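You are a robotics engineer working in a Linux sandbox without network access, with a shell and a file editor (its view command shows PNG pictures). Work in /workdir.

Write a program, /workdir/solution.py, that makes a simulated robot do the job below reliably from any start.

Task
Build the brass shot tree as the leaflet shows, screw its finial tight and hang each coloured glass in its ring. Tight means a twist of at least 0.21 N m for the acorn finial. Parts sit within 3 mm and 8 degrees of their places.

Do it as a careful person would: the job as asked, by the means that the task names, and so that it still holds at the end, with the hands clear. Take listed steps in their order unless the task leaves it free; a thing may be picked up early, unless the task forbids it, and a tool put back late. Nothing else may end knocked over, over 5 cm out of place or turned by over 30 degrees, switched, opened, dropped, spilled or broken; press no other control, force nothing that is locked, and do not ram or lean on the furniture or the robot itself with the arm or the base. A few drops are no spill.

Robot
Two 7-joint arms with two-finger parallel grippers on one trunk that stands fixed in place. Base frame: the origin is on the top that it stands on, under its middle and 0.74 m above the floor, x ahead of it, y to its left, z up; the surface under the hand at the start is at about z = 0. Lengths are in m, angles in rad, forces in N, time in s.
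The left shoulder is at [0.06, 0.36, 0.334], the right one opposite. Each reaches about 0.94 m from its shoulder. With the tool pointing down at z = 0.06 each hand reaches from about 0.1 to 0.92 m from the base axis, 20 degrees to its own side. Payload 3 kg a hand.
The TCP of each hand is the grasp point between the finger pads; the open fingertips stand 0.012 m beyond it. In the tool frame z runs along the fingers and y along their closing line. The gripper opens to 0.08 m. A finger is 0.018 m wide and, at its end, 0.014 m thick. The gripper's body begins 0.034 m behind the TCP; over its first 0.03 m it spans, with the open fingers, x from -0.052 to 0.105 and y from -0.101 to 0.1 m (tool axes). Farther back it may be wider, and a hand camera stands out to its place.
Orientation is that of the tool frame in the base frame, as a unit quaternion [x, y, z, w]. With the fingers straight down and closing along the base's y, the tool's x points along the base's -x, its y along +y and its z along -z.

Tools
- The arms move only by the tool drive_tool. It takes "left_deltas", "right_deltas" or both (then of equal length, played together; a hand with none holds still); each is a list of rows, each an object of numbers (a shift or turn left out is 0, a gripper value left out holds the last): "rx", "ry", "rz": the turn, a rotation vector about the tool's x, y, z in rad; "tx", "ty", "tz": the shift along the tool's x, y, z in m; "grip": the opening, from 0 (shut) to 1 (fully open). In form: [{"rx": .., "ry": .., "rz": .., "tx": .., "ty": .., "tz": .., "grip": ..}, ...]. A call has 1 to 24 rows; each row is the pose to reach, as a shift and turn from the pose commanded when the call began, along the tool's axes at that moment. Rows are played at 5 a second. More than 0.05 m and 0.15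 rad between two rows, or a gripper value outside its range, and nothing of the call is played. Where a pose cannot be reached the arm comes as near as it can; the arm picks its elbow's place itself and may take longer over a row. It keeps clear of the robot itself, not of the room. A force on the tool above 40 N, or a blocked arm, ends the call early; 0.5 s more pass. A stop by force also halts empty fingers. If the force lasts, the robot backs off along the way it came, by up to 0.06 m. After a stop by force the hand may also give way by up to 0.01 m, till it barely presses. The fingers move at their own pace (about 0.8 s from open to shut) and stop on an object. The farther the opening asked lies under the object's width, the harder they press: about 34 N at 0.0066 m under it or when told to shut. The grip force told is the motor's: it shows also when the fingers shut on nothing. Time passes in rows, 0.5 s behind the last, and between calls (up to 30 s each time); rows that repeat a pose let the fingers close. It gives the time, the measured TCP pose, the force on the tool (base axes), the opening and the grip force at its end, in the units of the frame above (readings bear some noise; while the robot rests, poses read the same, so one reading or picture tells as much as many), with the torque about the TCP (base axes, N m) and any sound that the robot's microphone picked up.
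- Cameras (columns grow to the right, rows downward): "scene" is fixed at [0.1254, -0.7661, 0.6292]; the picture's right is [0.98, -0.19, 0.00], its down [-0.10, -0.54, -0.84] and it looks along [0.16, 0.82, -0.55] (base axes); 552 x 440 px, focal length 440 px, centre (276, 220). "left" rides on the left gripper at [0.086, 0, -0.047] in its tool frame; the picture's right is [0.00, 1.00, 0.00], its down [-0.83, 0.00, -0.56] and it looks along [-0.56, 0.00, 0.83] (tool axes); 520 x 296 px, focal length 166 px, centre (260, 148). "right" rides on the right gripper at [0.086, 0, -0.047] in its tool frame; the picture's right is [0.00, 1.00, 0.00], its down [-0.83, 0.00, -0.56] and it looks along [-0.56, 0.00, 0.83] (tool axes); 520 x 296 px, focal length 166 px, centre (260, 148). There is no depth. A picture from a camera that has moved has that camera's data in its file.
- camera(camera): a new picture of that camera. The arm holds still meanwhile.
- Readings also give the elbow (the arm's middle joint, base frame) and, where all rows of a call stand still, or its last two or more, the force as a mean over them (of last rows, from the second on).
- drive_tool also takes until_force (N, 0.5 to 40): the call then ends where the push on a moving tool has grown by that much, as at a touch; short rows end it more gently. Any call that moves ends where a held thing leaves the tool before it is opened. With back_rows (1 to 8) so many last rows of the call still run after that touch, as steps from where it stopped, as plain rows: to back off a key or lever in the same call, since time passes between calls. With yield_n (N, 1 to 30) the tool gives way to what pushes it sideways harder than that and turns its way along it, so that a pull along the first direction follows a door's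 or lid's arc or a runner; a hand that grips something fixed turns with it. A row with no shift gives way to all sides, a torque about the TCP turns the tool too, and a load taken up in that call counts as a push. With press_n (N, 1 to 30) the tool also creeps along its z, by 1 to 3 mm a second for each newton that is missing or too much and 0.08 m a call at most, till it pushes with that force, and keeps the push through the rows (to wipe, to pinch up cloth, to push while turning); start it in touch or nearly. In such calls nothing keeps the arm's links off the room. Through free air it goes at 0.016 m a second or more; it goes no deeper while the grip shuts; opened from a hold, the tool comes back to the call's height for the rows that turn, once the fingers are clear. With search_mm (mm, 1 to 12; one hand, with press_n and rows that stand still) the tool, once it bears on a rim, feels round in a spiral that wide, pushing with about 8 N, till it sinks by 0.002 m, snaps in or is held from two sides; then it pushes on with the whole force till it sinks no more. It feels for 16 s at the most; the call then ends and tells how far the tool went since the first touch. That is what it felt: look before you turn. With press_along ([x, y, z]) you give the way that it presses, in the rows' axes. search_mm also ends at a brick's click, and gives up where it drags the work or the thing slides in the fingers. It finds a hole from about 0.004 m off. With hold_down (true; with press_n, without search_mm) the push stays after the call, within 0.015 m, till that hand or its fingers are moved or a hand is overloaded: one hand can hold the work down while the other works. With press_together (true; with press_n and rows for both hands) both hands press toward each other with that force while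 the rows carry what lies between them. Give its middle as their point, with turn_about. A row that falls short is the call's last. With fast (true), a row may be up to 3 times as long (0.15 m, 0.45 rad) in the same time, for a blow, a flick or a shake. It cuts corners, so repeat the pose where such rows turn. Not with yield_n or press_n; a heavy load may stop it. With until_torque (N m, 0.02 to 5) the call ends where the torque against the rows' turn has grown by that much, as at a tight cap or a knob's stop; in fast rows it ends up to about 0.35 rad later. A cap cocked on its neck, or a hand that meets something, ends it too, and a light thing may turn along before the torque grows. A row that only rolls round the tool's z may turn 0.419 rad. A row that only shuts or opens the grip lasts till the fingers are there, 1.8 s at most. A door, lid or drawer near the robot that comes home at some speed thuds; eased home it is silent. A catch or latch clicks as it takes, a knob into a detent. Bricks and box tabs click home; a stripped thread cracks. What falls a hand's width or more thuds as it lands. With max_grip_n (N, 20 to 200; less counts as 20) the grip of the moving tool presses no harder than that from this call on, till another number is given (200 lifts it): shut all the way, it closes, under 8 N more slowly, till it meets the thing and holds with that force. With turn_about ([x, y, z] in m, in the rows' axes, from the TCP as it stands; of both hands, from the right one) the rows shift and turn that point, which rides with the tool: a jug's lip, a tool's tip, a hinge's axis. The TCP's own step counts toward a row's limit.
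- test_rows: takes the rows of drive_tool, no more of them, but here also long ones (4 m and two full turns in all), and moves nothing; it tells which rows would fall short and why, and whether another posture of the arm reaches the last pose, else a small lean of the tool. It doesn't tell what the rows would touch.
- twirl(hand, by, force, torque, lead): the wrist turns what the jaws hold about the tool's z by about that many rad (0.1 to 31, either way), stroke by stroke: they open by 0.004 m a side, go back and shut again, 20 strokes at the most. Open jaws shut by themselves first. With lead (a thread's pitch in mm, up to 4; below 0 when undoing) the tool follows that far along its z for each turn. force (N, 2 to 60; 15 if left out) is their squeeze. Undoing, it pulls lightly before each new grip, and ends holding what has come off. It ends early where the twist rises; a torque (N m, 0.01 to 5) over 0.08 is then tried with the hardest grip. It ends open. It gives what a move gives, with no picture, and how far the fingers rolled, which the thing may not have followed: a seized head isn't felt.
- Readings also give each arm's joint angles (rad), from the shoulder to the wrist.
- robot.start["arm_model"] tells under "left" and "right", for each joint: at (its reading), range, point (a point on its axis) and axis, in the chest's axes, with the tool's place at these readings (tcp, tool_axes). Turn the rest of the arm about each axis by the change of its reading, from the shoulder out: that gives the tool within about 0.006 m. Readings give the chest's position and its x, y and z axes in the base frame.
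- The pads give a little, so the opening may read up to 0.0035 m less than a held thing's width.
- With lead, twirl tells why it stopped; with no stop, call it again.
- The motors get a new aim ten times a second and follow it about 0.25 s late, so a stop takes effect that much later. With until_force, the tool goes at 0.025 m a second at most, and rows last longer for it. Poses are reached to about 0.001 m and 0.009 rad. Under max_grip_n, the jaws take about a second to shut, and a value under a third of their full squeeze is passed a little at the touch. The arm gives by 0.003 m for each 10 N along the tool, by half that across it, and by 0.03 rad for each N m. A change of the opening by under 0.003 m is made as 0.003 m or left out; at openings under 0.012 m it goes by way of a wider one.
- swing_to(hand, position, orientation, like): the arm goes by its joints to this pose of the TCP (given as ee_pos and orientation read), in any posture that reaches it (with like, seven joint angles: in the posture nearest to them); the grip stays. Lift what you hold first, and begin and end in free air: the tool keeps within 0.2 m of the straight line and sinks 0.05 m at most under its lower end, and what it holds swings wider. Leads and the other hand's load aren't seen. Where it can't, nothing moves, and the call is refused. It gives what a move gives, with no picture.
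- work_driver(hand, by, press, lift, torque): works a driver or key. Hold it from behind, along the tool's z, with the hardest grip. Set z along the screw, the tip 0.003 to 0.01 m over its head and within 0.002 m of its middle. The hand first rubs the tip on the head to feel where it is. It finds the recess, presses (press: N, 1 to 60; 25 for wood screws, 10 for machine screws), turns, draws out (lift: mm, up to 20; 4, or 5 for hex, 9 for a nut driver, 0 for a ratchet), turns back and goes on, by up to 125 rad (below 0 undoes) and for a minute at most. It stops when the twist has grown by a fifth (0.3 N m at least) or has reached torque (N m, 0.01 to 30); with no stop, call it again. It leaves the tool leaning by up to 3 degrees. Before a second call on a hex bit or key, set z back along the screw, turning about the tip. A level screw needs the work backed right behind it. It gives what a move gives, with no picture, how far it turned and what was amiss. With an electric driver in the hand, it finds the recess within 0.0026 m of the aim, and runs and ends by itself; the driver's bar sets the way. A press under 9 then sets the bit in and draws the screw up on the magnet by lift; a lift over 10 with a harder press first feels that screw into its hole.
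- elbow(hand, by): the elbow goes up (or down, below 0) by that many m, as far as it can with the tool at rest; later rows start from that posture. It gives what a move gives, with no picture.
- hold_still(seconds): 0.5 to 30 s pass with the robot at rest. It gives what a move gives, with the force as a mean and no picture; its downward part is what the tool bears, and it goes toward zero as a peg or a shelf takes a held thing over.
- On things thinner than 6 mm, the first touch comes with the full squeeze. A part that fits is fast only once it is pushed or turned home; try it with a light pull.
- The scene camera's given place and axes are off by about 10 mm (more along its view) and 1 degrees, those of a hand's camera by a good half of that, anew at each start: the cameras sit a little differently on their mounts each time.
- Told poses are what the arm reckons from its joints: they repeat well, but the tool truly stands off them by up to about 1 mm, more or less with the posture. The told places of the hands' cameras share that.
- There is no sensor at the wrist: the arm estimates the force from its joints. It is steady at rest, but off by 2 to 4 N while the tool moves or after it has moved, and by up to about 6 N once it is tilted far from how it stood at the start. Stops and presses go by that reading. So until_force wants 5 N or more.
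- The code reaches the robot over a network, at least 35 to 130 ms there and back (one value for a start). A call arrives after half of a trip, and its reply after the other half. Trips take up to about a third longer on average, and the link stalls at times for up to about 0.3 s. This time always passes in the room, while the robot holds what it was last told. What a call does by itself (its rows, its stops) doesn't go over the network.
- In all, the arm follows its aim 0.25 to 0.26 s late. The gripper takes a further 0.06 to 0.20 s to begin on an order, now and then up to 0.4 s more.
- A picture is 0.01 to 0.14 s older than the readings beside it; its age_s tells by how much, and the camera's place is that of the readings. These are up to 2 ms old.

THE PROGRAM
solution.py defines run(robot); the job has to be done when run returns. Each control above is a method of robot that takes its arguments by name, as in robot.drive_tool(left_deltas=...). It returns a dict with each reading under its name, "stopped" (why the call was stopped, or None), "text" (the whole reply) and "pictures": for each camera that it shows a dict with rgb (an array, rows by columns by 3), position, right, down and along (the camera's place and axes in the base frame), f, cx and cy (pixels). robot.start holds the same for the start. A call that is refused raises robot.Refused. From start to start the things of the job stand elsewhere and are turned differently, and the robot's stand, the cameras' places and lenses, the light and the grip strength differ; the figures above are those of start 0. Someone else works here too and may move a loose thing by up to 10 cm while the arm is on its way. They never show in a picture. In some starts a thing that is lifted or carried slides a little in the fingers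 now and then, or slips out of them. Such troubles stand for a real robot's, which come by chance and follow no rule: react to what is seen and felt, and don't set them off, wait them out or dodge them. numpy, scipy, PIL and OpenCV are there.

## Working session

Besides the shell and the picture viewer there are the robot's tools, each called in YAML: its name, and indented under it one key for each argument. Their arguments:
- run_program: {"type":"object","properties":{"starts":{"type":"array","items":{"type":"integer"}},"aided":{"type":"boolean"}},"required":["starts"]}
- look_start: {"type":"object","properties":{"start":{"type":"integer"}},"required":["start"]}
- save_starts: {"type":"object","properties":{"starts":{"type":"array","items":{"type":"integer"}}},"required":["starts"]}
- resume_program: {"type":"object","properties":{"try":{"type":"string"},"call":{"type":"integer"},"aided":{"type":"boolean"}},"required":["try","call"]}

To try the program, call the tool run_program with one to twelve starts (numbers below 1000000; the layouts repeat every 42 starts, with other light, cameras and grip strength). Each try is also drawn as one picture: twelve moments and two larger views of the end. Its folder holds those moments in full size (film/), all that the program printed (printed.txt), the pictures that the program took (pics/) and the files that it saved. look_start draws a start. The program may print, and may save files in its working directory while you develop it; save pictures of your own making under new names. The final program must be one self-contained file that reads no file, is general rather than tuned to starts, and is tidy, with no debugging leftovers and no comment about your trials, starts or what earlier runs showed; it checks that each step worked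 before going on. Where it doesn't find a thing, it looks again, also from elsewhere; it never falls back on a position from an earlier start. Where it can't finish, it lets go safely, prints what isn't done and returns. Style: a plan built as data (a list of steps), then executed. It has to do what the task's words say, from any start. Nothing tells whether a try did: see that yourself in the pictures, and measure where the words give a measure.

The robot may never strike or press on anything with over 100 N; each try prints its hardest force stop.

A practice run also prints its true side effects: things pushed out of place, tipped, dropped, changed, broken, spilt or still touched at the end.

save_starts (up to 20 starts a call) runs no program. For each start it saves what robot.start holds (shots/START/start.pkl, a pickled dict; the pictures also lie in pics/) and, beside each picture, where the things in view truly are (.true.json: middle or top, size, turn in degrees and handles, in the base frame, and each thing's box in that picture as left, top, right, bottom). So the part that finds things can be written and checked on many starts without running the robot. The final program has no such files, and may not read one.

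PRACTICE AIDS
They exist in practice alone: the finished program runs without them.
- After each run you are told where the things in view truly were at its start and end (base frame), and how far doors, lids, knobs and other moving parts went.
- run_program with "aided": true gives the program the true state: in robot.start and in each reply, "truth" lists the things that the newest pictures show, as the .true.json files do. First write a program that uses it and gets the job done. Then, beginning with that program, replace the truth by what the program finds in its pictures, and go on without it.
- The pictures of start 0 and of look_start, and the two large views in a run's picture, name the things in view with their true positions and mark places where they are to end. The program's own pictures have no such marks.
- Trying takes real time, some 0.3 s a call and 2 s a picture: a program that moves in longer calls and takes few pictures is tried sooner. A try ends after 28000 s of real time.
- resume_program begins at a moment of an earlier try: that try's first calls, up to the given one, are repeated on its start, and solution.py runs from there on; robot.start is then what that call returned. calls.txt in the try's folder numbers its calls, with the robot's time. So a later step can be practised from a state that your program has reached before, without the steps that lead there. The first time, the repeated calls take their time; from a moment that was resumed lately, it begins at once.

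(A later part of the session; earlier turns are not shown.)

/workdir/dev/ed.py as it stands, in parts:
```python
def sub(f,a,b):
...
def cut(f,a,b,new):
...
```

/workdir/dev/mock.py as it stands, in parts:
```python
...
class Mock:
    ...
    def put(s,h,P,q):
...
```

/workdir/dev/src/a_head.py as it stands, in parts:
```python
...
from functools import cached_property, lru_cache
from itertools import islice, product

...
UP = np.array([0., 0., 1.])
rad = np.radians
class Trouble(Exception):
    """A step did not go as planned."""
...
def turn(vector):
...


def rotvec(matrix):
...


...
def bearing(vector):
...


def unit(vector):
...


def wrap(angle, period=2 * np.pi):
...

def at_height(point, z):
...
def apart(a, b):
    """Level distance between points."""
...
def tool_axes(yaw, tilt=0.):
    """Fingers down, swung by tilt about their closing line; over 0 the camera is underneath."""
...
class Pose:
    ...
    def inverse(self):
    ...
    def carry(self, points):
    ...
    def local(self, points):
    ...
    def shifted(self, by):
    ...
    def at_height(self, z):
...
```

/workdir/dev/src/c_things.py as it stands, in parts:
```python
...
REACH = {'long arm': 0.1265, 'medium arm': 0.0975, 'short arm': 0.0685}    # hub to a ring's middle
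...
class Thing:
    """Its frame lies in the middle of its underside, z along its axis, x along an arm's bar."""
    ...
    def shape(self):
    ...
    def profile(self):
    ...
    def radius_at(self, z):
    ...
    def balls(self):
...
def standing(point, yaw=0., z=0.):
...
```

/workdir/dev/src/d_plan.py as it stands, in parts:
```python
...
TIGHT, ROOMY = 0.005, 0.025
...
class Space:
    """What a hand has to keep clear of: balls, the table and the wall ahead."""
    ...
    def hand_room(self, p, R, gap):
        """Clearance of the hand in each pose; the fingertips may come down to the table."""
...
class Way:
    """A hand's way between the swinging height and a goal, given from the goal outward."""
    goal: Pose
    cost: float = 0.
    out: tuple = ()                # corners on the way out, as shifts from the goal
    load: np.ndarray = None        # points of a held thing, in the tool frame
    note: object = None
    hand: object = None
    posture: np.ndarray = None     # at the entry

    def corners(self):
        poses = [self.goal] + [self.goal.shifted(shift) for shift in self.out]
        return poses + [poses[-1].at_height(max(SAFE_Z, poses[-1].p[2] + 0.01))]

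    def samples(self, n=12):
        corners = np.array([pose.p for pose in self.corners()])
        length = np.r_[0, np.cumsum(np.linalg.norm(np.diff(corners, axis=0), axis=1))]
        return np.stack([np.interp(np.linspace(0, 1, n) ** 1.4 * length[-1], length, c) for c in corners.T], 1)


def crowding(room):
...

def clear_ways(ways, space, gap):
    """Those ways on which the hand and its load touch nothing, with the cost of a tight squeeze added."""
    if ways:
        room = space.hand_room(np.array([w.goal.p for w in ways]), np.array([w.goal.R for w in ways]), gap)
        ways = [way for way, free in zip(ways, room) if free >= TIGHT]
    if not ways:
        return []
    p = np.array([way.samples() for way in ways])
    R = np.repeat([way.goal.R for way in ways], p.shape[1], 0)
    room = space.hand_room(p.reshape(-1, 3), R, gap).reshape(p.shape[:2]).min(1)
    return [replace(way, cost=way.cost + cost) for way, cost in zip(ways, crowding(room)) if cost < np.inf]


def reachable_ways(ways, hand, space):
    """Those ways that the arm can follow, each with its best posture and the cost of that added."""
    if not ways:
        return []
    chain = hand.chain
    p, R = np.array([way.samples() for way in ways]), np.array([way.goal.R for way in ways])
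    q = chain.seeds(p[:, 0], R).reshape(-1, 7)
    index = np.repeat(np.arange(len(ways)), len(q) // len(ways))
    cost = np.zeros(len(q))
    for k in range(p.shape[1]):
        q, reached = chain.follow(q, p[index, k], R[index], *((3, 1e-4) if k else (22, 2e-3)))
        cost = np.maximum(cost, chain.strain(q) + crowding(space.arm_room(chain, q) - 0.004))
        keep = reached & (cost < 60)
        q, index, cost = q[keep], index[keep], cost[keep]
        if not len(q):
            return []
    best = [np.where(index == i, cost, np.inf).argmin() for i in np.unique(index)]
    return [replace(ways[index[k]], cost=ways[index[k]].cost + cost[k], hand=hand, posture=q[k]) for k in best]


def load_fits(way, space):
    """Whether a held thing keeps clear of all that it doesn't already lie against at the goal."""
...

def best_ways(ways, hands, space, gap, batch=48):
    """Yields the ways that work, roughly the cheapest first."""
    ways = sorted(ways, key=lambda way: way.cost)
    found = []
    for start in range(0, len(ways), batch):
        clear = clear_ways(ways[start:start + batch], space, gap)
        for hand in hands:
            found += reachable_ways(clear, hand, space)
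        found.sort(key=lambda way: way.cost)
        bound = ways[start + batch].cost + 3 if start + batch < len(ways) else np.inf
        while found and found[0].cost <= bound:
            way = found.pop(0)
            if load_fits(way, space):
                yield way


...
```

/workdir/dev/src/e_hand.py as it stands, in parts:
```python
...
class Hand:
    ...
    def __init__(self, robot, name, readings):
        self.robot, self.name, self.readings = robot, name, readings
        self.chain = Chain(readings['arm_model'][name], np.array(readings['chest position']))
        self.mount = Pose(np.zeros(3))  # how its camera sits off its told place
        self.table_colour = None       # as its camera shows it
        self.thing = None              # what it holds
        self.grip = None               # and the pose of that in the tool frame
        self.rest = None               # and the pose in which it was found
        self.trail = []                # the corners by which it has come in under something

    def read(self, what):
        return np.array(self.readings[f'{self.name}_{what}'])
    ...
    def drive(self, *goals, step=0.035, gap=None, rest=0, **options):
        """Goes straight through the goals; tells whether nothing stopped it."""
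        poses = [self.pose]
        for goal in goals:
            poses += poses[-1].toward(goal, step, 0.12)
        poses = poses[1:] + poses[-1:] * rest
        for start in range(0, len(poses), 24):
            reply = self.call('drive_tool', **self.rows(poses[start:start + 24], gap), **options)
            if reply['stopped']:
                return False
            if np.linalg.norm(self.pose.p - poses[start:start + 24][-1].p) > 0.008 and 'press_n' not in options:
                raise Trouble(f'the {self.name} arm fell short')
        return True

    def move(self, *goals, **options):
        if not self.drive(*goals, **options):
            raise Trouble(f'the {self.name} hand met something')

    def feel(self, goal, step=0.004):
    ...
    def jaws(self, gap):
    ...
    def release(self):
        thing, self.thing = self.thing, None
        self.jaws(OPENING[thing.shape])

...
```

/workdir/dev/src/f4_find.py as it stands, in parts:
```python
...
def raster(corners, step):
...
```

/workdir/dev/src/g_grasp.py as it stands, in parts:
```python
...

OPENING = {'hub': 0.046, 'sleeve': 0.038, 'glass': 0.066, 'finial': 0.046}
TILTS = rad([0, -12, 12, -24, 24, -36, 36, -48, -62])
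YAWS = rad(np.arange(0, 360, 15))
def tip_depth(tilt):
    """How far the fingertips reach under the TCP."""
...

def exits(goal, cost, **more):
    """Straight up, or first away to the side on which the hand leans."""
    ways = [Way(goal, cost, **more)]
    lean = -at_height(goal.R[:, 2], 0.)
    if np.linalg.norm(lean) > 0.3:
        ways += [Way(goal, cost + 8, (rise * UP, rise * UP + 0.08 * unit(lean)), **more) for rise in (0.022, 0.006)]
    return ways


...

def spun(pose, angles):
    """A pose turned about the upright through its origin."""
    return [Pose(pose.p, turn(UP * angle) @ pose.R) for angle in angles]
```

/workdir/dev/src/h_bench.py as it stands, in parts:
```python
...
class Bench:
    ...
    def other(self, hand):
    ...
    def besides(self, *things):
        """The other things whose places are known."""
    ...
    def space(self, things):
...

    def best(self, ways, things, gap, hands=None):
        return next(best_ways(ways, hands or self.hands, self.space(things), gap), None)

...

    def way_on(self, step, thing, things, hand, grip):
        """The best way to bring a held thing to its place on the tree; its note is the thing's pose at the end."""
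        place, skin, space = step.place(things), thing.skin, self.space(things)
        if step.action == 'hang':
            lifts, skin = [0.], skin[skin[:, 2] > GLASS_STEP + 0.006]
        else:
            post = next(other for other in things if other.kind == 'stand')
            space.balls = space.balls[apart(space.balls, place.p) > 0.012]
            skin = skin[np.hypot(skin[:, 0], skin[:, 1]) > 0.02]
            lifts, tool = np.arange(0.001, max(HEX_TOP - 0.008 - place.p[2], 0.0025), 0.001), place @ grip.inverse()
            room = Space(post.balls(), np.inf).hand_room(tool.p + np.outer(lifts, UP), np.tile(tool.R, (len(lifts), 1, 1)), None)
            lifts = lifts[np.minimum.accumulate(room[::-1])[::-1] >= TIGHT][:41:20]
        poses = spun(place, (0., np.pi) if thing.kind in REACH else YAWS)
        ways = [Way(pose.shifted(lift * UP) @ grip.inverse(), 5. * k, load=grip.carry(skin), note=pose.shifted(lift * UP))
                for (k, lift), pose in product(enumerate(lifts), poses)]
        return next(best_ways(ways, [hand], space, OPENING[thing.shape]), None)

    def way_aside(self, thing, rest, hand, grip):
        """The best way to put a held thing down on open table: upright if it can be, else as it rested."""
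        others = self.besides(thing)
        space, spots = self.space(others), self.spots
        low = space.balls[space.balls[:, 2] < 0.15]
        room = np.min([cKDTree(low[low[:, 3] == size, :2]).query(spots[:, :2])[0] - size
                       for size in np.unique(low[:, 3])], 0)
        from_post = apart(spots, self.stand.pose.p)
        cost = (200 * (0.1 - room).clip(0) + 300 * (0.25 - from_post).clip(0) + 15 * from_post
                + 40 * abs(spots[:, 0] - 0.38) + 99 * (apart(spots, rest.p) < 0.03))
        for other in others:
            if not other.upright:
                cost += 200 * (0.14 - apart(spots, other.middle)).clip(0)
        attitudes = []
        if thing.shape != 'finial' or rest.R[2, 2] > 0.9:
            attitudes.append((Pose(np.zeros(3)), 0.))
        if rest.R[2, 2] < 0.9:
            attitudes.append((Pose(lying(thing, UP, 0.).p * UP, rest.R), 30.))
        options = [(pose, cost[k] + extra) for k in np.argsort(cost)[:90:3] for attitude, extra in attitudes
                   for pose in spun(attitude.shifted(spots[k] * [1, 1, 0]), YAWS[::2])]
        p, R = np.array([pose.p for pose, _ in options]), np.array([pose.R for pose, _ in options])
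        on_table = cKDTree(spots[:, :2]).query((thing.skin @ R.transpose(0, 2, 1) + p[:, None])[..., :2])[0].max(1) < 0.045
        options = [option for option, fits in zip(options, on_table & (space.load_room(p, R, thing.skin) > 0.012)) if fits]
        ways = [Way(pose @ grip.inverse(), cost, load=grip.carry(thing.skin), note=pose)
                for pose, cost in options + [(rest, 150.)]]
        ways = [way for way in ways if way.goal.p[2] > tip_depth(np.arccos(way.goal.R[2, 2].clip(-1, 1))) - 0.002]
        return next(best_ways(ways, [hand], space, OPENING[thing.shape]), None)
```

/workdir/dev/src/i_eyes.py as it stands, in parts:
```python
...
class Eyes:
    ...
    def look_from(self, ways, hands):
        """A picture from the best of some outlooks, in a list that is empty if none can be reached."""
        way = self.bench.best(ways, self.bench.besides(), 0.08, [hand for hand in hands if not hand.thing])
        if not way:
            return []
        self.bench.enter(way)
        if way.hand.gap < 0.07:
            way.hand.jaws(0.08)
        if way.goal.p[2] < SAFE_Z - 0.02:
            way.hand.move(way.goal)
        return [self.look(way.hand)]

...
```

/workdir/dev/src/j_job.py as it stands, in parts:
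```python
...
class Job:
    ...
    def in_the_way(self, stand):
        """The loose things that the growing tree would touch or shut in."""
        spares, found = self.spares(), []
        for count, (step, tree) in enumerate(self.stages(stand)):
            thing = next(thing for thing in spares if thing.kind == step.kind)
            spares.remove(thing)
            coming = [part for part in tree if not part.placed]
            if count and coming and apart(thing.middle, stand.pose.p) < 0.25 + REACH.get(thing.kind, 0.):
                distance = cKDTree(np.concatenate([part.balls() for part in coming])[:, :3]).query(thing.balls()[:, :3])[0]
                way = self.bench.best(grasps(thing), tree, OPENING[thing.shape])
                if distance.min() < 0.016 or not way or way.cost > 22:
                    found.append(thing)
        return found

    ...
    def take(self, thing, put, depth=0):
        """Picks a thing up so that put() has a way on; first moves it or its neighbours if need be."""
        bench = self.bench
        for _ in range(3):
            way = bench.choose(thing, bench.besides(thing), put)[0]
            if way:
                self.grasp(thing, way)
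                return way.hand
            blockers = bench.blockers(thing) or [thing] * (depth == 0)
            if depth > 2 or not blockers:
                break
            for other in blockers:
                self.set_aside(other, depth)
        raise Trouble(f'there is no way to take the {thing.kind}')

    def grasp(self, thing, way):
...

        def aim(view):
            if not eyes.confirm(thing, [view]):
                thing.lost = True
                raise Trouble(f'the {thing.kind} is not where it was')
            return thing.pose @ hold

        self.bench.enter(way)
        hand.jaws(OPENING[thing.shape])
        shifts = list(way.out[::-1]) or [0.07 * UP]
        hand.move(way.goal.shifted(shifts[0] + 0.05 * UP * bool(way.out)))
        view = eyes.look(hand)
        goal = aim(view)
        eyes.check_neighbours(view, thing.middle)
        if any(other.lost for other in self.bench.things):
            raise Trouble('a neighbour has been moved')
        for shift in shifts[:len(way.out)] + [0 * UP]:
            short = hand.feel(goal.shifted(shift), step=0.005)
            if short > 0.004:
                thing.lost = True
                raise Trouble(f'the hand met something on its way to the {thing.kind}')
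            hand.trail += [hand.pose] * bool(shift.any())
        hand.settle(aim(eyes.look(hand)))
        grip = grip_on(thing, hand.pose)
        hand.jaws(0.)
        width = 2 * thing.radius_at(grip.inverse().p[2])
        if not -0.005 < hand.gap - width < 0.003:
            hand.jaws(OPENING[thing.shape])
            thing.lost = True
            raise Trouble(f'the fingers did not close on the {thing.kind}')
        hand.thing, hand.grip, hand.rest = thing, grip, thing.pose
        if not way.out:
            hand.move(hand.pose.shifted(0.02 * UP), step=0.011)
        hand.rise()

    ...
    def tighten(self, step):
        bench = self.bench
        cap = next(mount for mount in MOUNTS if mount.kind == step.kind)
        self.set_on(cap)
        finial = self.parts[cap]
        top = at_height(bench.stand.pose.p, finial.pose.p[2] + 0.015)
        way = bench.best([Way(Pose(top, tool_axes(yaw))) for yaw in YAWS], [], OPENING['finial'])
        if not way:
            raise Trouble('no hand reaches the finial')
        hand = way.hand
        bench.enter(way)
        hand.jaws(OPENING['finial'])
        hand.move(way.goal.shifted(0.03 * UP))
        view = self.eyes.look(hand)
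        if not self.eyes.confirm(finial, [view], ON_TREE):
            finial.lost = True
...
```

```bash
cd /workdir/dev; cat ed.py mk.sh dbg.py vt.py mock.py; ls; ls ../ ../runs | head -80
```

```text
def sub(f,a,b):
    import glob
    f=glob.glob(f'/workdir/dev/src/{f}*.py')[0] if len(f)<3 else f
    s=open(f).read(); assert s.count(a)==1,(f,a,s.count(a)); open(f,'w').write(s.replace(a,b))
def cut(f,a,b,new):
    import glob
    f=glob.glob(f'/workdir/dev/src/{f}*.py')[0] if len(f)<3 else f
    s=open(f).read(); i=s.index(a); j=s.index(b,i) if b else len(s); open(f,'w').write(s[:i]+new+s[j:])
#!/bin/bash
cd /workdir/dev; cat src/*.py "$@" > ../solution.py; python -m py_compile ../solution.py && wc -l ../solution.py


# ---- development logging
import pickle, time, traceback, copy
NAMES={'tree stand':'stand','long tree arm':'long arm','medium tree arm':'medium arm','short tree arm':'short arm','spacer sleeve':'sleeve','acorn finial':'finial',
 'green shooter glass':'green glass','orange shooter glass':'orange glass','blue shooter glass':'blue glass'}
LOG=[]; TXT=[]; G={}
def note(*a): TXT.append(' '.join(map(str,a)))
_print=print
def print(*a): _print(f'[{G["spy"].n}]',*a); note('!!',*a)
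def mm(v): return '('+' '.join('%.1f'%(x*1e3) for x in v)+')'
class Spy:
    def __init__(s,robot): s.r=robot; s.Refused=robot.Refused; s.start=robot.start; s.n=0; s.truth=None
    def __getattr__(s,name):
        def f(**k):
            s.n+=1
            try: rep=getattr(s.r,name)(**k)
            except s.Refused as e: note(f'    [{s.n}] {name} REFUSED',str(e)[:300]); raise
            if name=='camera': s.truth=rep.get('truth'); s.pic=rep['pictures'][k['camera']]; return rep
            h=k.get('hand') or ('left' if 'left_deltas' in k else 'right')
            ex=[l for l in rep['text'].split('\n') if not l.startswith(('left_','right_','chest','clock','left joints','right joints'))]
            note(f'    [{s.n}] {name[:5]} {h[0]} {rep[h+"_ee_pos"]} F{rep[h+"_contact_force"]} g{rep[h+"_finger_gap"]} t{rep["clock"]}',k.get('until_force',''),*[e[:330] for e in ex])
            if name=='twirl': note('        T',rep[h+'_torque'],rep[h+'_finger_force'])
            return rep
        return f
def true_err(thing):
    T=[t for t in G['spy'].truth or [] if NAMES.get(t['name'])==thing.kind]
    if not T: return ''
    mid=thing.middle if thing.kind!='stand' else thing.pose.p
    t=min(T,key=lambda t:np.linalg.norm(mid-t['centre'])); e=mid-t['centre']
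    if thing.kind=='stand': e[2]=0
    y=' yaw %.1f'%wrap(np.degrees(thing.yaw)-t['yaw'],60 if thing.kind=='stand' else 180) if thing.kind in REACH or thing.kind=='stand' else ''
    return f'ERR {mm(e)}{y} tilt {np.degrees(np.arccos(thing.pose.R[2,2].clip(-1,1))):.0f}/{t["tilt"]}'
def hook(cls,name):
    def deco(f):
        old=getattr(cls,name); setattr(cls,name,lambda s,*a,**k:f(old,s,*a,**k))
    return deco
@hook(Eyes,'look')
def _(old,s,hand):
    v=old(s,hand); b=s.bench; p=dict(G['spy'].pic); p['rgb']=cv2.imencode('.png',np.asarray(p['rgb']))[1]
    fl=lambda P:P and (P.p.copy(),P.R.copy())
    LOG.append(dict(call=G['spy'].n,hand=hand.name,step=G.get('step'),pic=p,truth=G['spy'].truth,readings={k:x for k,x in hand.readings.items() if k not in('pictures','text','truth')},
        mount=fl(hand.mount),colour=hand.table_colour,things=[(t.kind,fl(t.pose),t.placed,t.lost) for t in b.things],held=b.things.index(hand.thing) if hand.thing else None,grip=fl(hand.grip),bodies=v.bodies.astype(np.float32),uses=[]))
    v.index=len(LOG)-1; note(f'    [{G["spy"].n}] pic {v.index} {hand.name}'); return v
def use(views,what,thing):
    if len(views)==1: LOG[views[0].index]['uses'].append((what,G['job'].bench.things.index(thing)))
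@hook(Eyes,'confirm')
def _(old,s,thing,views,*a,**k):
    p=thing.middle; r=old(s,thing,views,*a,**k); use(views,'confirm',thing)
    note('  confirm',thing.kind,r,'like %.2f'%(likeness(thing,views,s.bench.besides(thing)) or -1),'shift',mm(thing.middle-p),true_err(thing)); return r
@hook(Eyes,'check_grip')
def _(old,s,view):
    h=view.hand; g=h.grip; r=old(s,view); use([view],'grip',h.thing); d=h.grip@g.inverse()
    note('  grip',h.thing.kind,r,'sup %.2f/%d'%support(h.thing,[view],s.bench.besides(h.thing)),'slide',mm(d.p),np.degrees(rotvec(d.R)).round(1),true_err(h.thing)); return r
@hook(Eyes,'sight')
def _(old,s,step,view):
    b=s.bench; p=step.place(b.things).p; base=next(t for t in b.things if t.kind==step.on); use([view],'sight',base); r=old(s,step,view)
    note('  sight',step.on,'sup %.2f/%d'%support(base,[view],b.besides(base)),'shift',mm(r.p-p),true_err(base)); return r
@hook(Eyes,'check_neighbours')
def _(old,s,view,point):
    b=s.bench; old(s,view,point); out=[]
    for t in b.things:
        if not t.placed and t is not view.hand.thing and 0.01<apart(t.middle,point)<0.2:
            o=b.besides(t); out.append('%s %.2f:%.2f%s'%(t.kind[:3],in_sight(t,view,o),likeness(fit(t,[view],o),[view],o) or -1,' LOST'*int(t.lost)))
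    note('  neighbours',*out)
@hook(Eyes,'pick_out')
def _(old,s,thing,views,corners,least):
    p=thing.middle; r=old(s,thing,views,corners,least); print('pick_out',thing.kind,r,'like %.2f'%(likeness(thing,views,s.bench.besides(thing)) or -1),'from',mm(p),'to',mm(thing.middle),'upright' if thing.upright else 'lying',true_err(thing)); return r
@hook(Eyes,'survey')
def _(old,s,stray):
    old(s,stray); b=s.bench; G['world']=(b.leaflets,b.clutter,b.spots,b.wall)
    G['spy'].truth=list({(t['name'],tuple(t['centre'])):t for l in LOG for t in l['truth'] or []}.values())
    for t in b.things: note('  found',t.kind,mm(t.middle),true_err(t))
    note('  wall',b.wall,'clutter',len(b.clutter),'spots',len(b.spots),*[mm(h.mount.p) for h in b.hands])
@hook(Job,'grasp')
def _(old,s,thing,w):
    R=w.goal.R; note('  GRASP',thing.kind,w.hand.name,mm(w.goal.p),'yaw %.0f tilt %.0f cost %.1f out %d'%(np.degrees(bearing(R[:,1]))-90,np.degrees(np.arctan2(-R[2,0],-R[2,2])),w.cost,len(w.out))); return old(s,thing,w)
@hook(Job,'set_aside')
def _(old,s,thing,*a): print('aside',thing.kind); return old(s,thing,*a)
@hook(Job,'carry_out')
def _(old,s,step):
    G['job']=s; G['step']=str(step); note('STEP',step,'call',G['spy'].n,'cpu %.0f'%time.process_time()); return old(s,step)
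_run=run
def run(robot):
    G['spy']=Spy(robot)
    try: _run(G['spy'])
    except Exception: _print(traceback.format_exc())
    finally:
        pickle.dump(dict(log=LOG,world=G.get('world')),open('log.pkl','wb')); open('log.txt','w').write('\n'.join(TXT)+'\n')
# offline vision test bed for log.pkl of dbg.py
import pickle,glob,time,sys,copy
exec(''.join(open(f).read() for f in sorted(glob.glob('/workdir/dev/src/*.py'))))
_d=open('/workdir/dev/dbg.py').read(); exec(_d[_d.index('NAMES='):_d.index('def note')]); exec(_d[_d.index('def mm'):_d.index('class Spy')]); exec(_d[_d.index('def true_err'):_d.index('def hook')])
sys.path.insert(0,"/workdir/dev"); from util import save,grid
np.set_printoptions(precision=3,suppress=True,linewidth=170)
class O: pass
G['spy']=O()
def load(run): return pickle.load(open(glob.glob(f'/workdir/runs/{run}*')[0]+'/log.pkl','rb'))
def view_of(l,hands=None):
    """the view with the things as they were thought to be"""
    h=hands[l['hand']] if hands else Hand(None,l['hand'],dict(l['readings'])); h.readings=l['readings']
    if not hands: h.mount=Pose(*l['mount']); h.table_colour=l['colour']
    v=View(h,dict(l['pic'],rgb=cv2.imdecode(l['pic']['rgb'],1)),l['bodies']); v.things=[Thing(k,Pose(*p),a,b) for k,p,a,b in l['things']]; v.truth=l['truth']; v.l=l
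    h.thing=None if l['held'] is None else v.things[l['held']]; h.grip=l['grip'] and Pose(*l['grip']); G['spy'].truth=l['truth']
    return v
def bench_of(v):
    b=Bench.__new__(Bench); b.things=v.things; b.stand=v.things[0]; return b
def survey_views(L,n=14):
    hands={h:Hand(None,h,dict(L[0]['readings'])) for h in HANDS}; V=[view_of(l,hands) for l in L[:n]]
    for h in hands.values(): h.table_colour=table_colour([v for v in V[:8] if v.hand is h])
    return V
def overlay(v,things,scale=3,box=None,reach=2,all_things=None):
    im=cv2.resize(v.rgb.astype(np.uint8),None,fx=scale,fy=scale,interpolation=cv2.INTER_CUBIC)
    for t in things:
        pts,px,n=v.edges(t,[o for o in (all_things or things) if o is not t and not (o.kind==t.kind and np.linalg.norm(o.middle-t.middle)<0.015)]); d,c=v.nearest_edges(px,n,reach)
        for q,cc in zip(px,c): cv2.circle(im,tuple(np.rint((q+0.5)*scale-0.5).astype(int)),max(1,scale//5),(0,255,255) if cc>0.4 else (255,0,0),-1 if scale>3 else 0)
    if box is not None:
        u,w=np.rint(v.project(np.array(box[0]))).clip(-100,600).astype(int); r=box[1]
        im=np.pad(im,((400*scale,)*2,(400*scale,)*2,(0,0)))[(400+w-r)*scale:(400+w+r)*scale,(400+u-r)*scale:(400+u+r)*scale]
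    return np.ascontiguousarray(im[::-1,::-1])
def dims(pairs,reach=1.5):
    """pairs: (view, thing, others) -> radial/axial residual per edge group, mm"""
    G={}
    for v,t,o in pairs:
        P,g,d,w=evidence(v,t,o,reach); L=t.pose.local(P); g=g@t.pose.R
        c=np.zeros_like(L)
        if t.kind in REACH:
            R_=REACH[t.kind]; ring=np.abs(L[:,0])>R_-RING_OUT-0.001; c[ring,0]=np.sign(L[ring,0])*R_; bar=~ring&(np.abs(L[:,0])>0.0155); c[bar,0]=L[bar,0]
        r=(L-c)*[1,1,0]; n=np.linalg.norm(r,axis=1)
        for k in range(len(L)):
            key=(round(float(n[k])*1e3,1),round(float(L[k,2])*1e3,1))
            if t.kind=='stand' and 5.4<key[0]<6.4: key=(6.0,198.0 if key[1]>197.9 else 130.)
            G.setdefault(key,[]).append((g[k]@r[k]/n[k]*1e-3,g[k,2]*1e-3,d[k],w[k]))
    for key in sorted(G,key=lambda k:k[::-1]):
        a=np.array(G[key]); x=best_step(a[:,:2]*0.7,a[:,2],a[:,3],np.zeros(2),reach)*0.7
        if len(a)>7: print(key,len(a),"h%.1f"%(a[:,3]>0).mean(),"%.2f %.2f"%tuple(x),end=" | ")
# kinematic mock of the robot and stub eyes: tests the job layer on all layouts
import sys,time,pickle,glob,json,traceback
exec(''.join(open(f).read() for f in sorted(glob.glob('/workdir/dev/src/*.py')))); exec(open('/workdir/dev/x_truth.py').read())
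sys.path.insert(0,'/workdir/dev'); import util
class Mock:
    class Refused(Exception): pass
    def __init__(s,n):
        s.start=util.load(n); s.r={k:v for k,v in s.start.items() if k not in('pictures','truth')}; s.ch={h:Chain(s.start['arm_model'][h],np.array(s.start['chest position'])) for h in HANDS}; s.calls=0; s.pics=0; s.job=None; s.notes=[]
    def pose(s,h): return Pose(np.array(s.r[h+'_ee_pos']),Rotation.from_quat(s.r[h+'_orientation']).as_matrix())
    def put(s,h,P,q):
        q2,ok=s.ch[h].follow(np.array(q)[None],P.p[None],P.R[None],8)
        if not ok[0]: s.notes.append('unreached'); p,R,_=s.ch[h].forward(q2); P=Pose(p[0],R[0])
        s.r[h+'_ee_pos']=P.p.tolist(); s.r[h+'_orientation']=Rotation.from_matrix(P.R).as_quat().tolist(); s.r[h+'_joint angles']=q2[0].tolist()
    def reply(s,stopped=None): s.calls+=1; return dict(s.r,stopped=stopped,text='')
    def drive_tool(s,**k):
        for h in HANDS:
            P=s.pose(h); last=Pose(np.zeros(3))
            rows=k.get(h+'_deltas',[]); assert len(rows)<=24
            for r in rows:
                d=Pose(np.array([r['tx'],r['ty'],r['tz']]),turn([r['rx'],r['ry'],r['rz']])); assert np.linalg.norm(d.p-last.p)<=0.05; last=d
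                s.put(h,P@d,s.r[h+'_joint angles'])
                if 'grip' in r:
                    g=r['grip']*0.08
                    if g==0:
                        t=min(s.job.bench.things,key=lambda t:np.linalg.norm(t.middle-P.p)); g=2*t.radius_at(t.pose.local(P.p)[2]); s.notes.append(h[0].upper()+':'+t.kind.split()[0][:3]+('%+d'%np.degrees(np.arctan2(-P.R[2,0],-P.R[2,2])) if P.R[2,2]>-0.999 else ''))
                    s.r[h+'_finger_gap']=g
        return s.reply()
    def swing_to(s,hand,position,orientation,like): s.put(hand,Pose(np.array(position),Rotation.from_quat(orientation).as_matrix()),like); return s.reply()
    def twirl(s,**k): return s.reply('the twist at the wrist rose to the torque asked for')
class V: pass
class StubEyes(Eyes):
    def look(s,hand): v=V(); v.hand=hand; hand.robot.pics+=1; return v
    def survey(s,stray):
        b=s.bench; s.tour(); T=s.T; C=[]; L=[]
        b.things=[from_truth(t,s.dir) for t in T if t['name'] in NAMES]; b.stand=[t for t in b.things if t.kind=='stand'][0]; b.stand.placed=True
        for k in set(PARTS):
            for _ in range(PARTS.count(k)-sum(t.kind==k for t in b.things)): b.hands[0].robot.notes.append('(no '+k+')'); b.things.append(Thing(k,standing([0.2,0.18-0.07*len(b.things)%3*0.1])))
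        for t in T:
            if 'leaflet' in t['name']: L.append(leaflet_balls(standing([t['centre'][0]-0.0965,t['centre'][1]],wrap(rad(t['yaw']+90),np.pi)))); b.wall=t['centre'][0]+0.11 if 'tree' in t['name'] else b.wall
            elif t['name'] not in NAMES and max(t['size'][:2])<0.1 and t['foot_top_z'][1]>0.035:
                r=max(t['size'][:2])/2+0.008; top=max(0.08,t['foot_top_z'][1]+0.01)
                C+=[padded(circle(rr,z,step=0.012)+at_height(t['centre'],0),0.008) for rr,z in [(r,z) for z in np.arange(top,0,-0.012)]+[(r/2,top)]]
        b.leaflets=np.concatenate(L); b.clutter=np.concatenate(C) if C else np.zeros((0,4)); s.look_at_post()
        P=np.concatenate([t.balls() for t in b.things]); b.spots=raster([[0.05,P[:,1].min()+0.01],[0.55,P[:,1].max()]],0.02).reshape(-1,3)
    def confirm(s,thing,*a,**k): thing.lost=False; return True
    def check_neighbours(s,*a): pass
    def check_grip(s,v): return True
    def sight(s,step,v): return step.place(s.bench.things)
def trial(n,direction=None):
    m=Mock(n); job=m.job=Job(m); e=job.eyes=StubEyes(job.bench); e.T=util.truth(n); e.dir=np.random.default_rng(n+SEED).uniform(0,6.28) if direction is None else direction; t0=time.time(); TT=[]
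    try:
        for step in PLAN: t1=time.time(); job.carry_out(step); TT.append(time.time()-t1)
        job.let_go(); res='ok'
    except Trouble as t: res='FAIL '+str(t)
    print(n,res,'calls',m.calls,'pics',m.pics,'cpu %.0f (lay %.0f)'%(time.time()-t0,TT[1]),*m.notes,flush=True); return job
SEED=int(sys.argv[2]) if len(sys.argv)>2 else 0; TRIES=2
if __name__=='__main__':
    for n in eval(sys.argv[1]): trial(n)
ba0.py
base0.py
dbg.py
e1.py
e2.py
e3.py
e4.py
e5.py
e6.py
e7.py
e8.py
e9.py
ed.py
kin0.py
lay.py
mk.sh
mock.py
old_job0.py
show.py
src
t_body.py
t_plan.py
util.py
vt.py
x1.py
x2.py
x3.py
x4.py
x4h.py
x5.py
x6.py
x7.py
x8.py
x_old.py
x_truth.py
../:
__pycache__
dev
pics
runs
shots
solution.py
start0
v

../runs:
004_start3
005_start3
006_start3
007_start3
008_start3
009_start3
010_start3
011_start3
012_start3
013_start3
014_start3
015_start3
016_start3
017_start0
017_start11
017_start34
017_start7
018_start0
019_start0
020_start0
021_start0
022_start0
023_start0
024_start0
025_start0
026_start0
027_start0
028_start0
029_start0
030_start0
031_start0
```

View /workdir/start0/pics/000_scene.png

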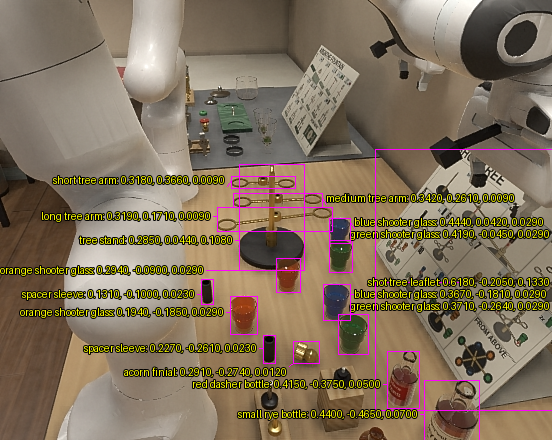

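```bash
cd /workdir/dev; cp -r src /tmp/src_bak1; cat > /tmp/p1.py <<'EOF'
from ed import *
# the gap belongs to a way
sub('d',"""    out: tuple = ()                # corners on the way out, as shifts from the goal
""","""    gap: float = 0.08              # between the fingers
    out: tuple = ()                # corners on the way out, as shifts from the goal
""")
cut('d','def clear_ways','def reachable_ways','''def clear_ways(ways, space):
    """Those ways on which the hand touches nothing, with the cost of a tight squeeze added."""
    clear = []
    for gap in {way.gap for way in ways}:
        alike = [way for way in ways if way.gap == gap]
        room = space.hand_room(np.array([w.goal.p for w in alike]), np.array([w.goal.R for w in alike]), gap)
        for way in compress(alike, room >= TIGHT):
            p = way.samples()
            cost = crowding(space.hand_room(p, np.tile(way.goal.R, (len(p), 1, 1)), gap).min())
            clear += [replace(way, cost=way.cost + cost)] if cost < np.inf else []
    return clear


''')
sub('a','from itertools import islice, product','from itertools import compress, islice, product')
sub('d','def best_ways(ways, hands, space, gap, batch=48):','def best_ways(ways, hands, space, batch=48):')
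sub('d','clear_ways(ways[start:start + batch], space, gap)','clear_ways(ways[start:start + batch], space)')
sub('d',"""    cost = np.zeros(len(q))
    for k in range(p.shape[1]):""","""    cost, doubt = np.zeros(len(q)), np.zeros(len(ways))
    for snag in hand.snags:
        near = np.linalg.norm(p - snag.p, axis=2).min(1) < 0.05
        doubt += 30 * near * (np.linalg.norm(rotvec(R @ snag.R.T), axis=1) < rad(25))
    for k in range(p.shape[1]):""")
sub('d',"""    best = [np.where(index == i, cost, np.inf).argmin() for i in np.unique(index)]
""","""    cost += doubt[index]
    best = [np.where(index == i, cost, np.inf).argmin() for i in np.unique(index)]
""")
sub('e',"""        self.trail = []                # the corners by which it has come in under something
""","""        self.trail = []                # the corners by which it has come in under something
        self.snags = []                # poses at which it fell short or met something
""")
sub('e',"""                raise Trouble(f'the {self.name} arm fell short')
""","""                self.snags.append(self.pose)
                raise Trouble(f'the {self.name} arm fell short')
""")
sub('e',""" > 0.008 and 'press_n' not in options:""",""" > 0.008:""")
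sub('e',"""        if not self.drive(*goals, **options):
""","""        if not self.drive(*goals, **options):
            self.snags.append(self.pose)
""")
sub('e',"self.jaws(OPENING[thing.shape])","self.jaws(opening(thing, self.grip))")
sub('g',"OPENING = {'hub': 0.046, 'sleeve': 0.038, 'glass': 0.066, 'finial': 0.046}\n","")
cut('g','def exits','def spun','''def span(thing, grip):
    """From where to where a thing's round body reaches along the closing line."""
    radius, z = thing.profile.T
    centre, side = grip.p[1] + z * grip.R[1, 2], radius * np.hypot(*grip.R[1, :2])
    return np.array([(centre - side).min(), (centre + side).max()])


def opening(thing, grip):
    return min(0.08, 0.002 * np.round((np.ptp(span(thing, grip)) + 0.018) / 0.002))


def askew(grip):
    return abs(grip.R[1, 2]) > 0.2


def grip_on(thing, tool):
    """A thing's pose in the tool frame, once the fingers have brought it midway between them."""
    grip = tool.inverse() @ thing.pose
    if askew(grip):
        return grip.shifted([0., -span(thing, grip).mean(), 0.])
    axis = grip.R[:, 2]
    square = turn(np.cross(axis, unit(axis * [1, 0, 1])))
    pivot = grip.p - axis * (axis @ grip.p)
    return Pose(pivot * [1, 0, 1] + square @ (grip.p - pivot), square @ grip.R)


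def holds_upright(thing):
    """Yields tool poses on a standing thing, each with its cost and a name for the grip that it gives."""
    for tilt, yaw in product(TILTS, YAWS):
        if thing.kind in REACH:
            skew = abs(wrap(yaw, np.pi))
            astride = skew < rad(35)
            z = tip_depth(tilt) + (0.003 if astride else 0.0065)
            cost = 16 * tilt ** 2 + 2 * (not astride) + 3 * (skew < rad(20))
            yield Pose(thing.pose.p + z * UP, tool_axes(thing.yaw + yaw, tilt)), cost, (tilt, yaw)
        else:
            z = {'sleeve': 0.043, 'glass': 0.049, 'finial': 0.015}[thing.shape]
            yield Pose(thing.pose.p + z * UP, tool_axes(yaw, tilt)), 8 * tilt ** 2, tilt


def holds_lying(thing, rough):
    """The same on a lying thing; rough holds lie askew to its axis and only serve to move it."""
    axis, ground = thing.pose.R[:, 2], thing.balls()[:, 2].min().clip(0)
    waist = {'sleeve': 0.023, 'glass': 0.046, 'finial': 0.009}[thing.shape]
    for yaw in YAWS if rough else YAWS[::12]:
        skew = abs(wrap(yaw, np.pi))
        point = thing.pose.p + axis * np.interp(skew, rad([25, 60]), [waist, thing.height / 2])
        for tilt in TILTS[:5] if skew > 0.1 else rad(np.arange(-60, 30, 6)):
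            z = max(point[2], ground + tip_depth(tilt) + 0.002)
            cost = 2 * tilt ** 2 + 6 * abs(np.sin(2 * skew)) + 2 * skew
            yield Pose(at_height(point, z), tool_axes(bearing(axis) + yaw, tilt)), cost, (tilt, yaw)


def grasps(thing, rough=False):
    """Ways to take a thing: straight up, or first away to the side on which the hand leans."""
    ways = []
    for goal, cost, name in holds_upright(thing) if thing.upright else holds_lying(thing, rough):
        grip, lean = grip_on(thing, goal), -at_height(goal.R[:, 2], 0.)
        way = Way(goal, cost, opening(thing, grip), load=grip.carry(thing.skin), note=name)
        ways.append(way)
        if np.linalg.norm(lean) > 0.3:
            ways += [replace(way, cost=cost + 8, out=(z * UP, z * UP + 0.08 * unit(lean))) for z in (0.022, 0.006)]
    return ways


''')
cut('h','    def best(','    def way_on','''    def best(self, ways, things, hands=None):
        return next(best_ways(ways, self.hands if hands is None else hands, self.space(things)), None)

    def workable(self, thing, things, put, rough=False):
        """Yields ways to take a thing, among others, for whose grip put() has a way on; with the cost of both."""
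        onward = {}
        for way in best_ways(grasps(thing, rough), self.hands, self.space(things)):
            key = (way.hand, way.note)
            if key not in onward:
                onward[key] = put(way.hand, grip_on(thing, way.goal))
            if onward[key]:
                yield way, way.cost + onward[key].cost
            if len(onward) > (8 if any(onward.values()) else 40):
                return

    def choose(self, thing, put, rough):
        best, least = None, np.inf
        for way, cost in self.workable(thing, self.besides(thing), put, rough):
            if cost < least:
                best, least = way, cost
            if way.cost + 2 > least:
                break
        return best

    def blockers(self, thing, put):
        """The fewest loose things that have to go before a thing can be taken."""
        spaces = {other: Space(other.balls(), np.inf) for other in self.besides(thing) if other.loose}
        ways = islice(self.workable(thing, self.besides(thing, *spaces), put), 60)
        return min(([other for other, space in spaces.items() if not (clear_ways([way], space) and load_fits(way, space))]
                    for way, _ in ways), key=len, default=[])

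''')
sub('h',"""        ways = [Way(pose.shifted(lift * UP) @ grip.inverse(), 5. * k, load=grip.carry(skin), note=pose.shifted(lift * UP))
                for (k, lift), pose in product(enumerate(lifts), poses)]
        return next(best_ways(ways, [hand], space, OPENING[thing.shape]), None)""","""        ways = [way_down(thing, grip, pose.shifted(lift * UP), 5. * k, skin)
                for (k, lift), pose in product(enumerate(lifts), poses)]
        return next(best_ways(ways, [hand], space), None)""")
sub('h',"""        ways = [Way(pose @ grip.inverse(), cost, load=grip.carry(thing.skin), note=pose)
                for pose, cost in options + [(rest, 150.)]]""","""        ways = [way_down(thing, grip, pose, cost, thing.skin) for pose, cost in options + [(rest, 150.)]]""")
sub('h',"next(best_ways(ways, [hand], space, OPENING[thing.shape]), None)","next(best_ways(ways, [hand], space), None)")
sub('h',"if thing.shape != 'finial' or rest.R[2, 2] > 0.9:","if rest.R[2, 2] > 0.9 or (thing.shape != 'finial' and not askew(grip)):")
sub('g','def spun','''def way_down(thing, grip, pose, cost, skin):
    """The way that puts a held thing in a pose."""
    return Way(pose @ grip.inverse(), cost, opening(thing, grip), load=grip.carry(skin), note=pose)


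def spun''')
sub('i',"self.bench.best(ways, self.bench.besides(), 0.08, [hand","self.bench.best(ways, self.bench.besides(), [hand")
sub('j',"self.bench.best(grasps(thing), tree, OPENING[thing.shape])","self.bench.best(grasps(thing), tree)")
sub('j',"""            way = bench.choose(thing, bench.besides(thing), put)[0]
""","""            way = bench.choose(thing, put, rough=depth > 0)
""")
sub('j',"""            blockers = bench.blockers(thing) or [thing] * (depth == 0)
""","""            blockers = bench.blockers(thing, put)
            if depth == 0 and len(blockers) != 1:
                blockers = [thing]
""")
sub('j',"""        hand.jaws(OPENING[thing.shape])
        shifts""","""        hand.jaws(way.gap)
        shifts""")
sub('j',"""        width = 2 * thing.radius_at(grip.inverse().p[2])
        if not -0.005 < hand.gap - width < 0.003:
            hand.jaws(OPENING[thing.shape])
""","""        width = np.ptp(span(thing, grip))
        if not (0.016 if askew(grip) else width - 0.006) < hand.gap < width + 0.003:
            hand.jaws(way.gap)
""")
sub('j',"Way(Pose(top, tool_axes(yaw))) for yaw in YAWS], [], OPENING['finial'])","Way(Pose(top, tool_axes(yaw)), gap=0.046) for yaw in YAWS], [])")
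sub('j',"""        hand.jaws(OPENING['finial'])
        hand.move(way""","""        hand.jaws(way.gap)
        hand.move(way""")
sub('j',"hand.jaws(OPENING['finial'])","hand.jaws(way.gap)")
sub('mock.py',"g=2*t.radius_at(t.pose.local(P.p)[2]);","g=np.ptp(span(t,P.inverse()@t.pose));")
sub('mock.py',"b.leaflets=np.concatenate(L);","b.leaflets=np.concatenate(L or [np.zeros((0,4))]);")
sub('mock.py',"Thing(k,standing([0.2,0.18-0.07*len(b.things)%3*0.1]))","Thing(k,standing(max(raster([[0.2,-0.3],[0.45,0.4]],0.02).reshape(-1,3),key=lambda p:min(apart(t.balls(),p).min() for t in b.things))))")
EOF
python /tmp/p1.py && grep -n OPENING src/*; ./mk.sh dbg.py; export OMP_NUM_THREADS=1; (python mock.py "[0,10,17]" > /tmp/m1.txt 2>&1 &  python mock.py "[2,31,27]" > /tmp/m2.txt 2>&1; wait); cat /tmp/m1.txt /tmp/m2.txt
```

```text
1877 ../solution.py
0 ok calls 271 pics 84 cpu 44 (lay 11) R:lon-11 L:sle R:med L:sle+12 R:sho+12 L:ora+12 L:fin-11 R:gre+12 L:gre R:ora-48 R:ora L:blu-12 R:blu-12
set_on the finial: there is no way to take the finial
set_on the finial: there is no way to take the finial
10 FAIL could not set_on the finial calls 122 pics 39 cpu 17 (lay 7) (no green glass) R:lon+12 L:sle-11 R:med-12 L:sle+12 R:sho-24
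set_on the finial: there is no way to take the finial
set_on the finial: there is no way to take the finial
17 FAIL could not set_on the finial calls 151 pics 47 cpu 28 (lay 9) L:gre L:ora-24 R:lon R:sle-12 R:med L:sle-12 R:sho-12
set_on the finial: there is no way to take the finial
2 ok calls 325 pics 100 cpu 63 (lay 14) L:sle-24 R:lon L:sle R:med L:sle R:sho-24 L:gre-12 L:ora-24 L:fin-48 L:fin-41 L:fin-12 R:gre R:gre L:ora-24 L:ora L:blu-24 L:blu-12
set_on the finial: there is no way to take the finial
set_on the finial: there is no way to take the finial
31 FAIL could not set_on the finial calls 115 pics 39 cpu 20 (lay 8) R:lon-12 R:sle-24 L:med-12 L:sle-62 L:sho-12
hang the green glass: the left arm fell short
hang the green glass: the green glass sat badly in the fingers
27 FAIL could not hang the green glass calls 213 pics 63 cpu 28 (lay 7) L:blu-12 L:fin-42 L:lon-12 R:sle+24 R:med L:sle+24 L:sho-24 R:fin+17 L:gre-12 L:gre+24 unreached unreached unreached unreached unreached unreachedTraceback (most recent call last):
  File "/tmp/p1.py", line 1, in <module>
    from ed import *
ModuleNotFoundError: No module named 'ed'
```

```bash
cd /workdir/dev; export PYTHONPATH=/workdir/dev; python /tmp/p1.py && grep -n OPENING src/*; ./mk.sh dbg.py; export OMP_NUM_THREADS=1; (python mock.py "[0,10,17]" > /tmp/m1.txt 2>&1 &  python mock.py "[2,31,27]" > /tmp/m2.txt 2>&1; wait); cat /tmp/m1.txt /tmp/m2.txt
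```

```text
1920 ../solution.py
Traceback (most recent call last):
  File "/workdir/dev/mock.py", line 3, in <module>
    exec(''.join(open(f).read() for f in sorted(glob.glob('/workdir/dev/src/*.py')))); exec(open('/workdir/dev/x_truth.py').read())
    ~~~~^^^^^^^^^^^^^^^^^^^^^^^^^^^^^^^^^^^^^^^^^^^^^^^^^^^^^^^^^^^^^^^^^^^^^^^^^^^^^
  File "<string>", line 6, in <module>
ModuleNotFoundError: No module named 'cv2'
Traceback (most recent call last):
  File "/workdir/dev/mock.py", line 3, in <module>
    exec(''.join(open(f).read() for f in sorted(glob.glob('/workdir/dev/src/*.py')))); exec(open('/workdir/dev/x_truth.py').read())
    ~~~~^^^^^^^^^^^^^^^^^^^^^^^^^^^^^^^^^^^^^^^^^^^^^^^^^^^^^^^^^^^^^^^^^^^^^^^^^^^^^
  File "<string>", line 6, in <module>
ModuleNotFoundError: No module named 'cv2'
```

```bash
cd /workdir/dev; cp ed.py /tmp/ed.py; export OMP_NUM_THREADS=1; (python mock.py "[0,10,17]" > /tmp/m1.txt 2>&1 &  python mock.py "[2,31,27]" > /tmp/m2.txt 2>&1; wait); cat /tmp/m1.txt /tmp/m2.txt
```

```text
0 ok calls 271 pics 84 cpu 51 (lay 13) R:lon-11 L:sle R:med L:sle+12 R:sho+12 L:ora+12 L:fin-11 R:gre+12 L:gre R:ora-48 R:ora L:blu-12 R:blu-12
set_on the finial: there is no way to take the finial
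set_on the finial: there is no way to take the finial
10 FAIL could not set_on the finial calls 123 pics 39 cpu 21 (lay 9) (no green glass) R:lon L:sle-11 R:med-12 L:sle+12 R:sho-24
17 ok calls 310 pics 96 cpu 71 (lay 14) L:gre L:ora-24 R:lon R:sle-12 R:med L:sle-12 R:sho-12 R:fin+12 L:fin-18 L:gre-12 L:gre L:blu+24 R:ora-48 L:ora-24 R:blu R:blu
2 ok calls 329 pics 100 cpu 70 (lay 13) L:sle-24 R:lon L:sle R:med L:sle R:sho-24 L:gre-12 L:ora-24 L:ora-12 L:fin-36 L:fin-18 R:gre R:gre L:ora-24 L:ora-12 L:blu-24 L:blu-12
set_on the finial: there is no way to take the finial
set_on the finial: there is no way to take the finial
31 FAIL could not set_on the finial calls 113 pics 39 cpu 31 (lay 12) R:lon-12 R:sle-24 L:med-11 L:sle-62 L:sho-12
27 ok calls 286 pics 88 cpu 52 (lay 11) L:fin L:lon-12 R:sle+24 R:med L:sle+24 L:sho-24 L:fin-12 L:gre-12 L:ora-12 R:gre-48 R:ora L:ora L:blu+24 L:blu-24
```

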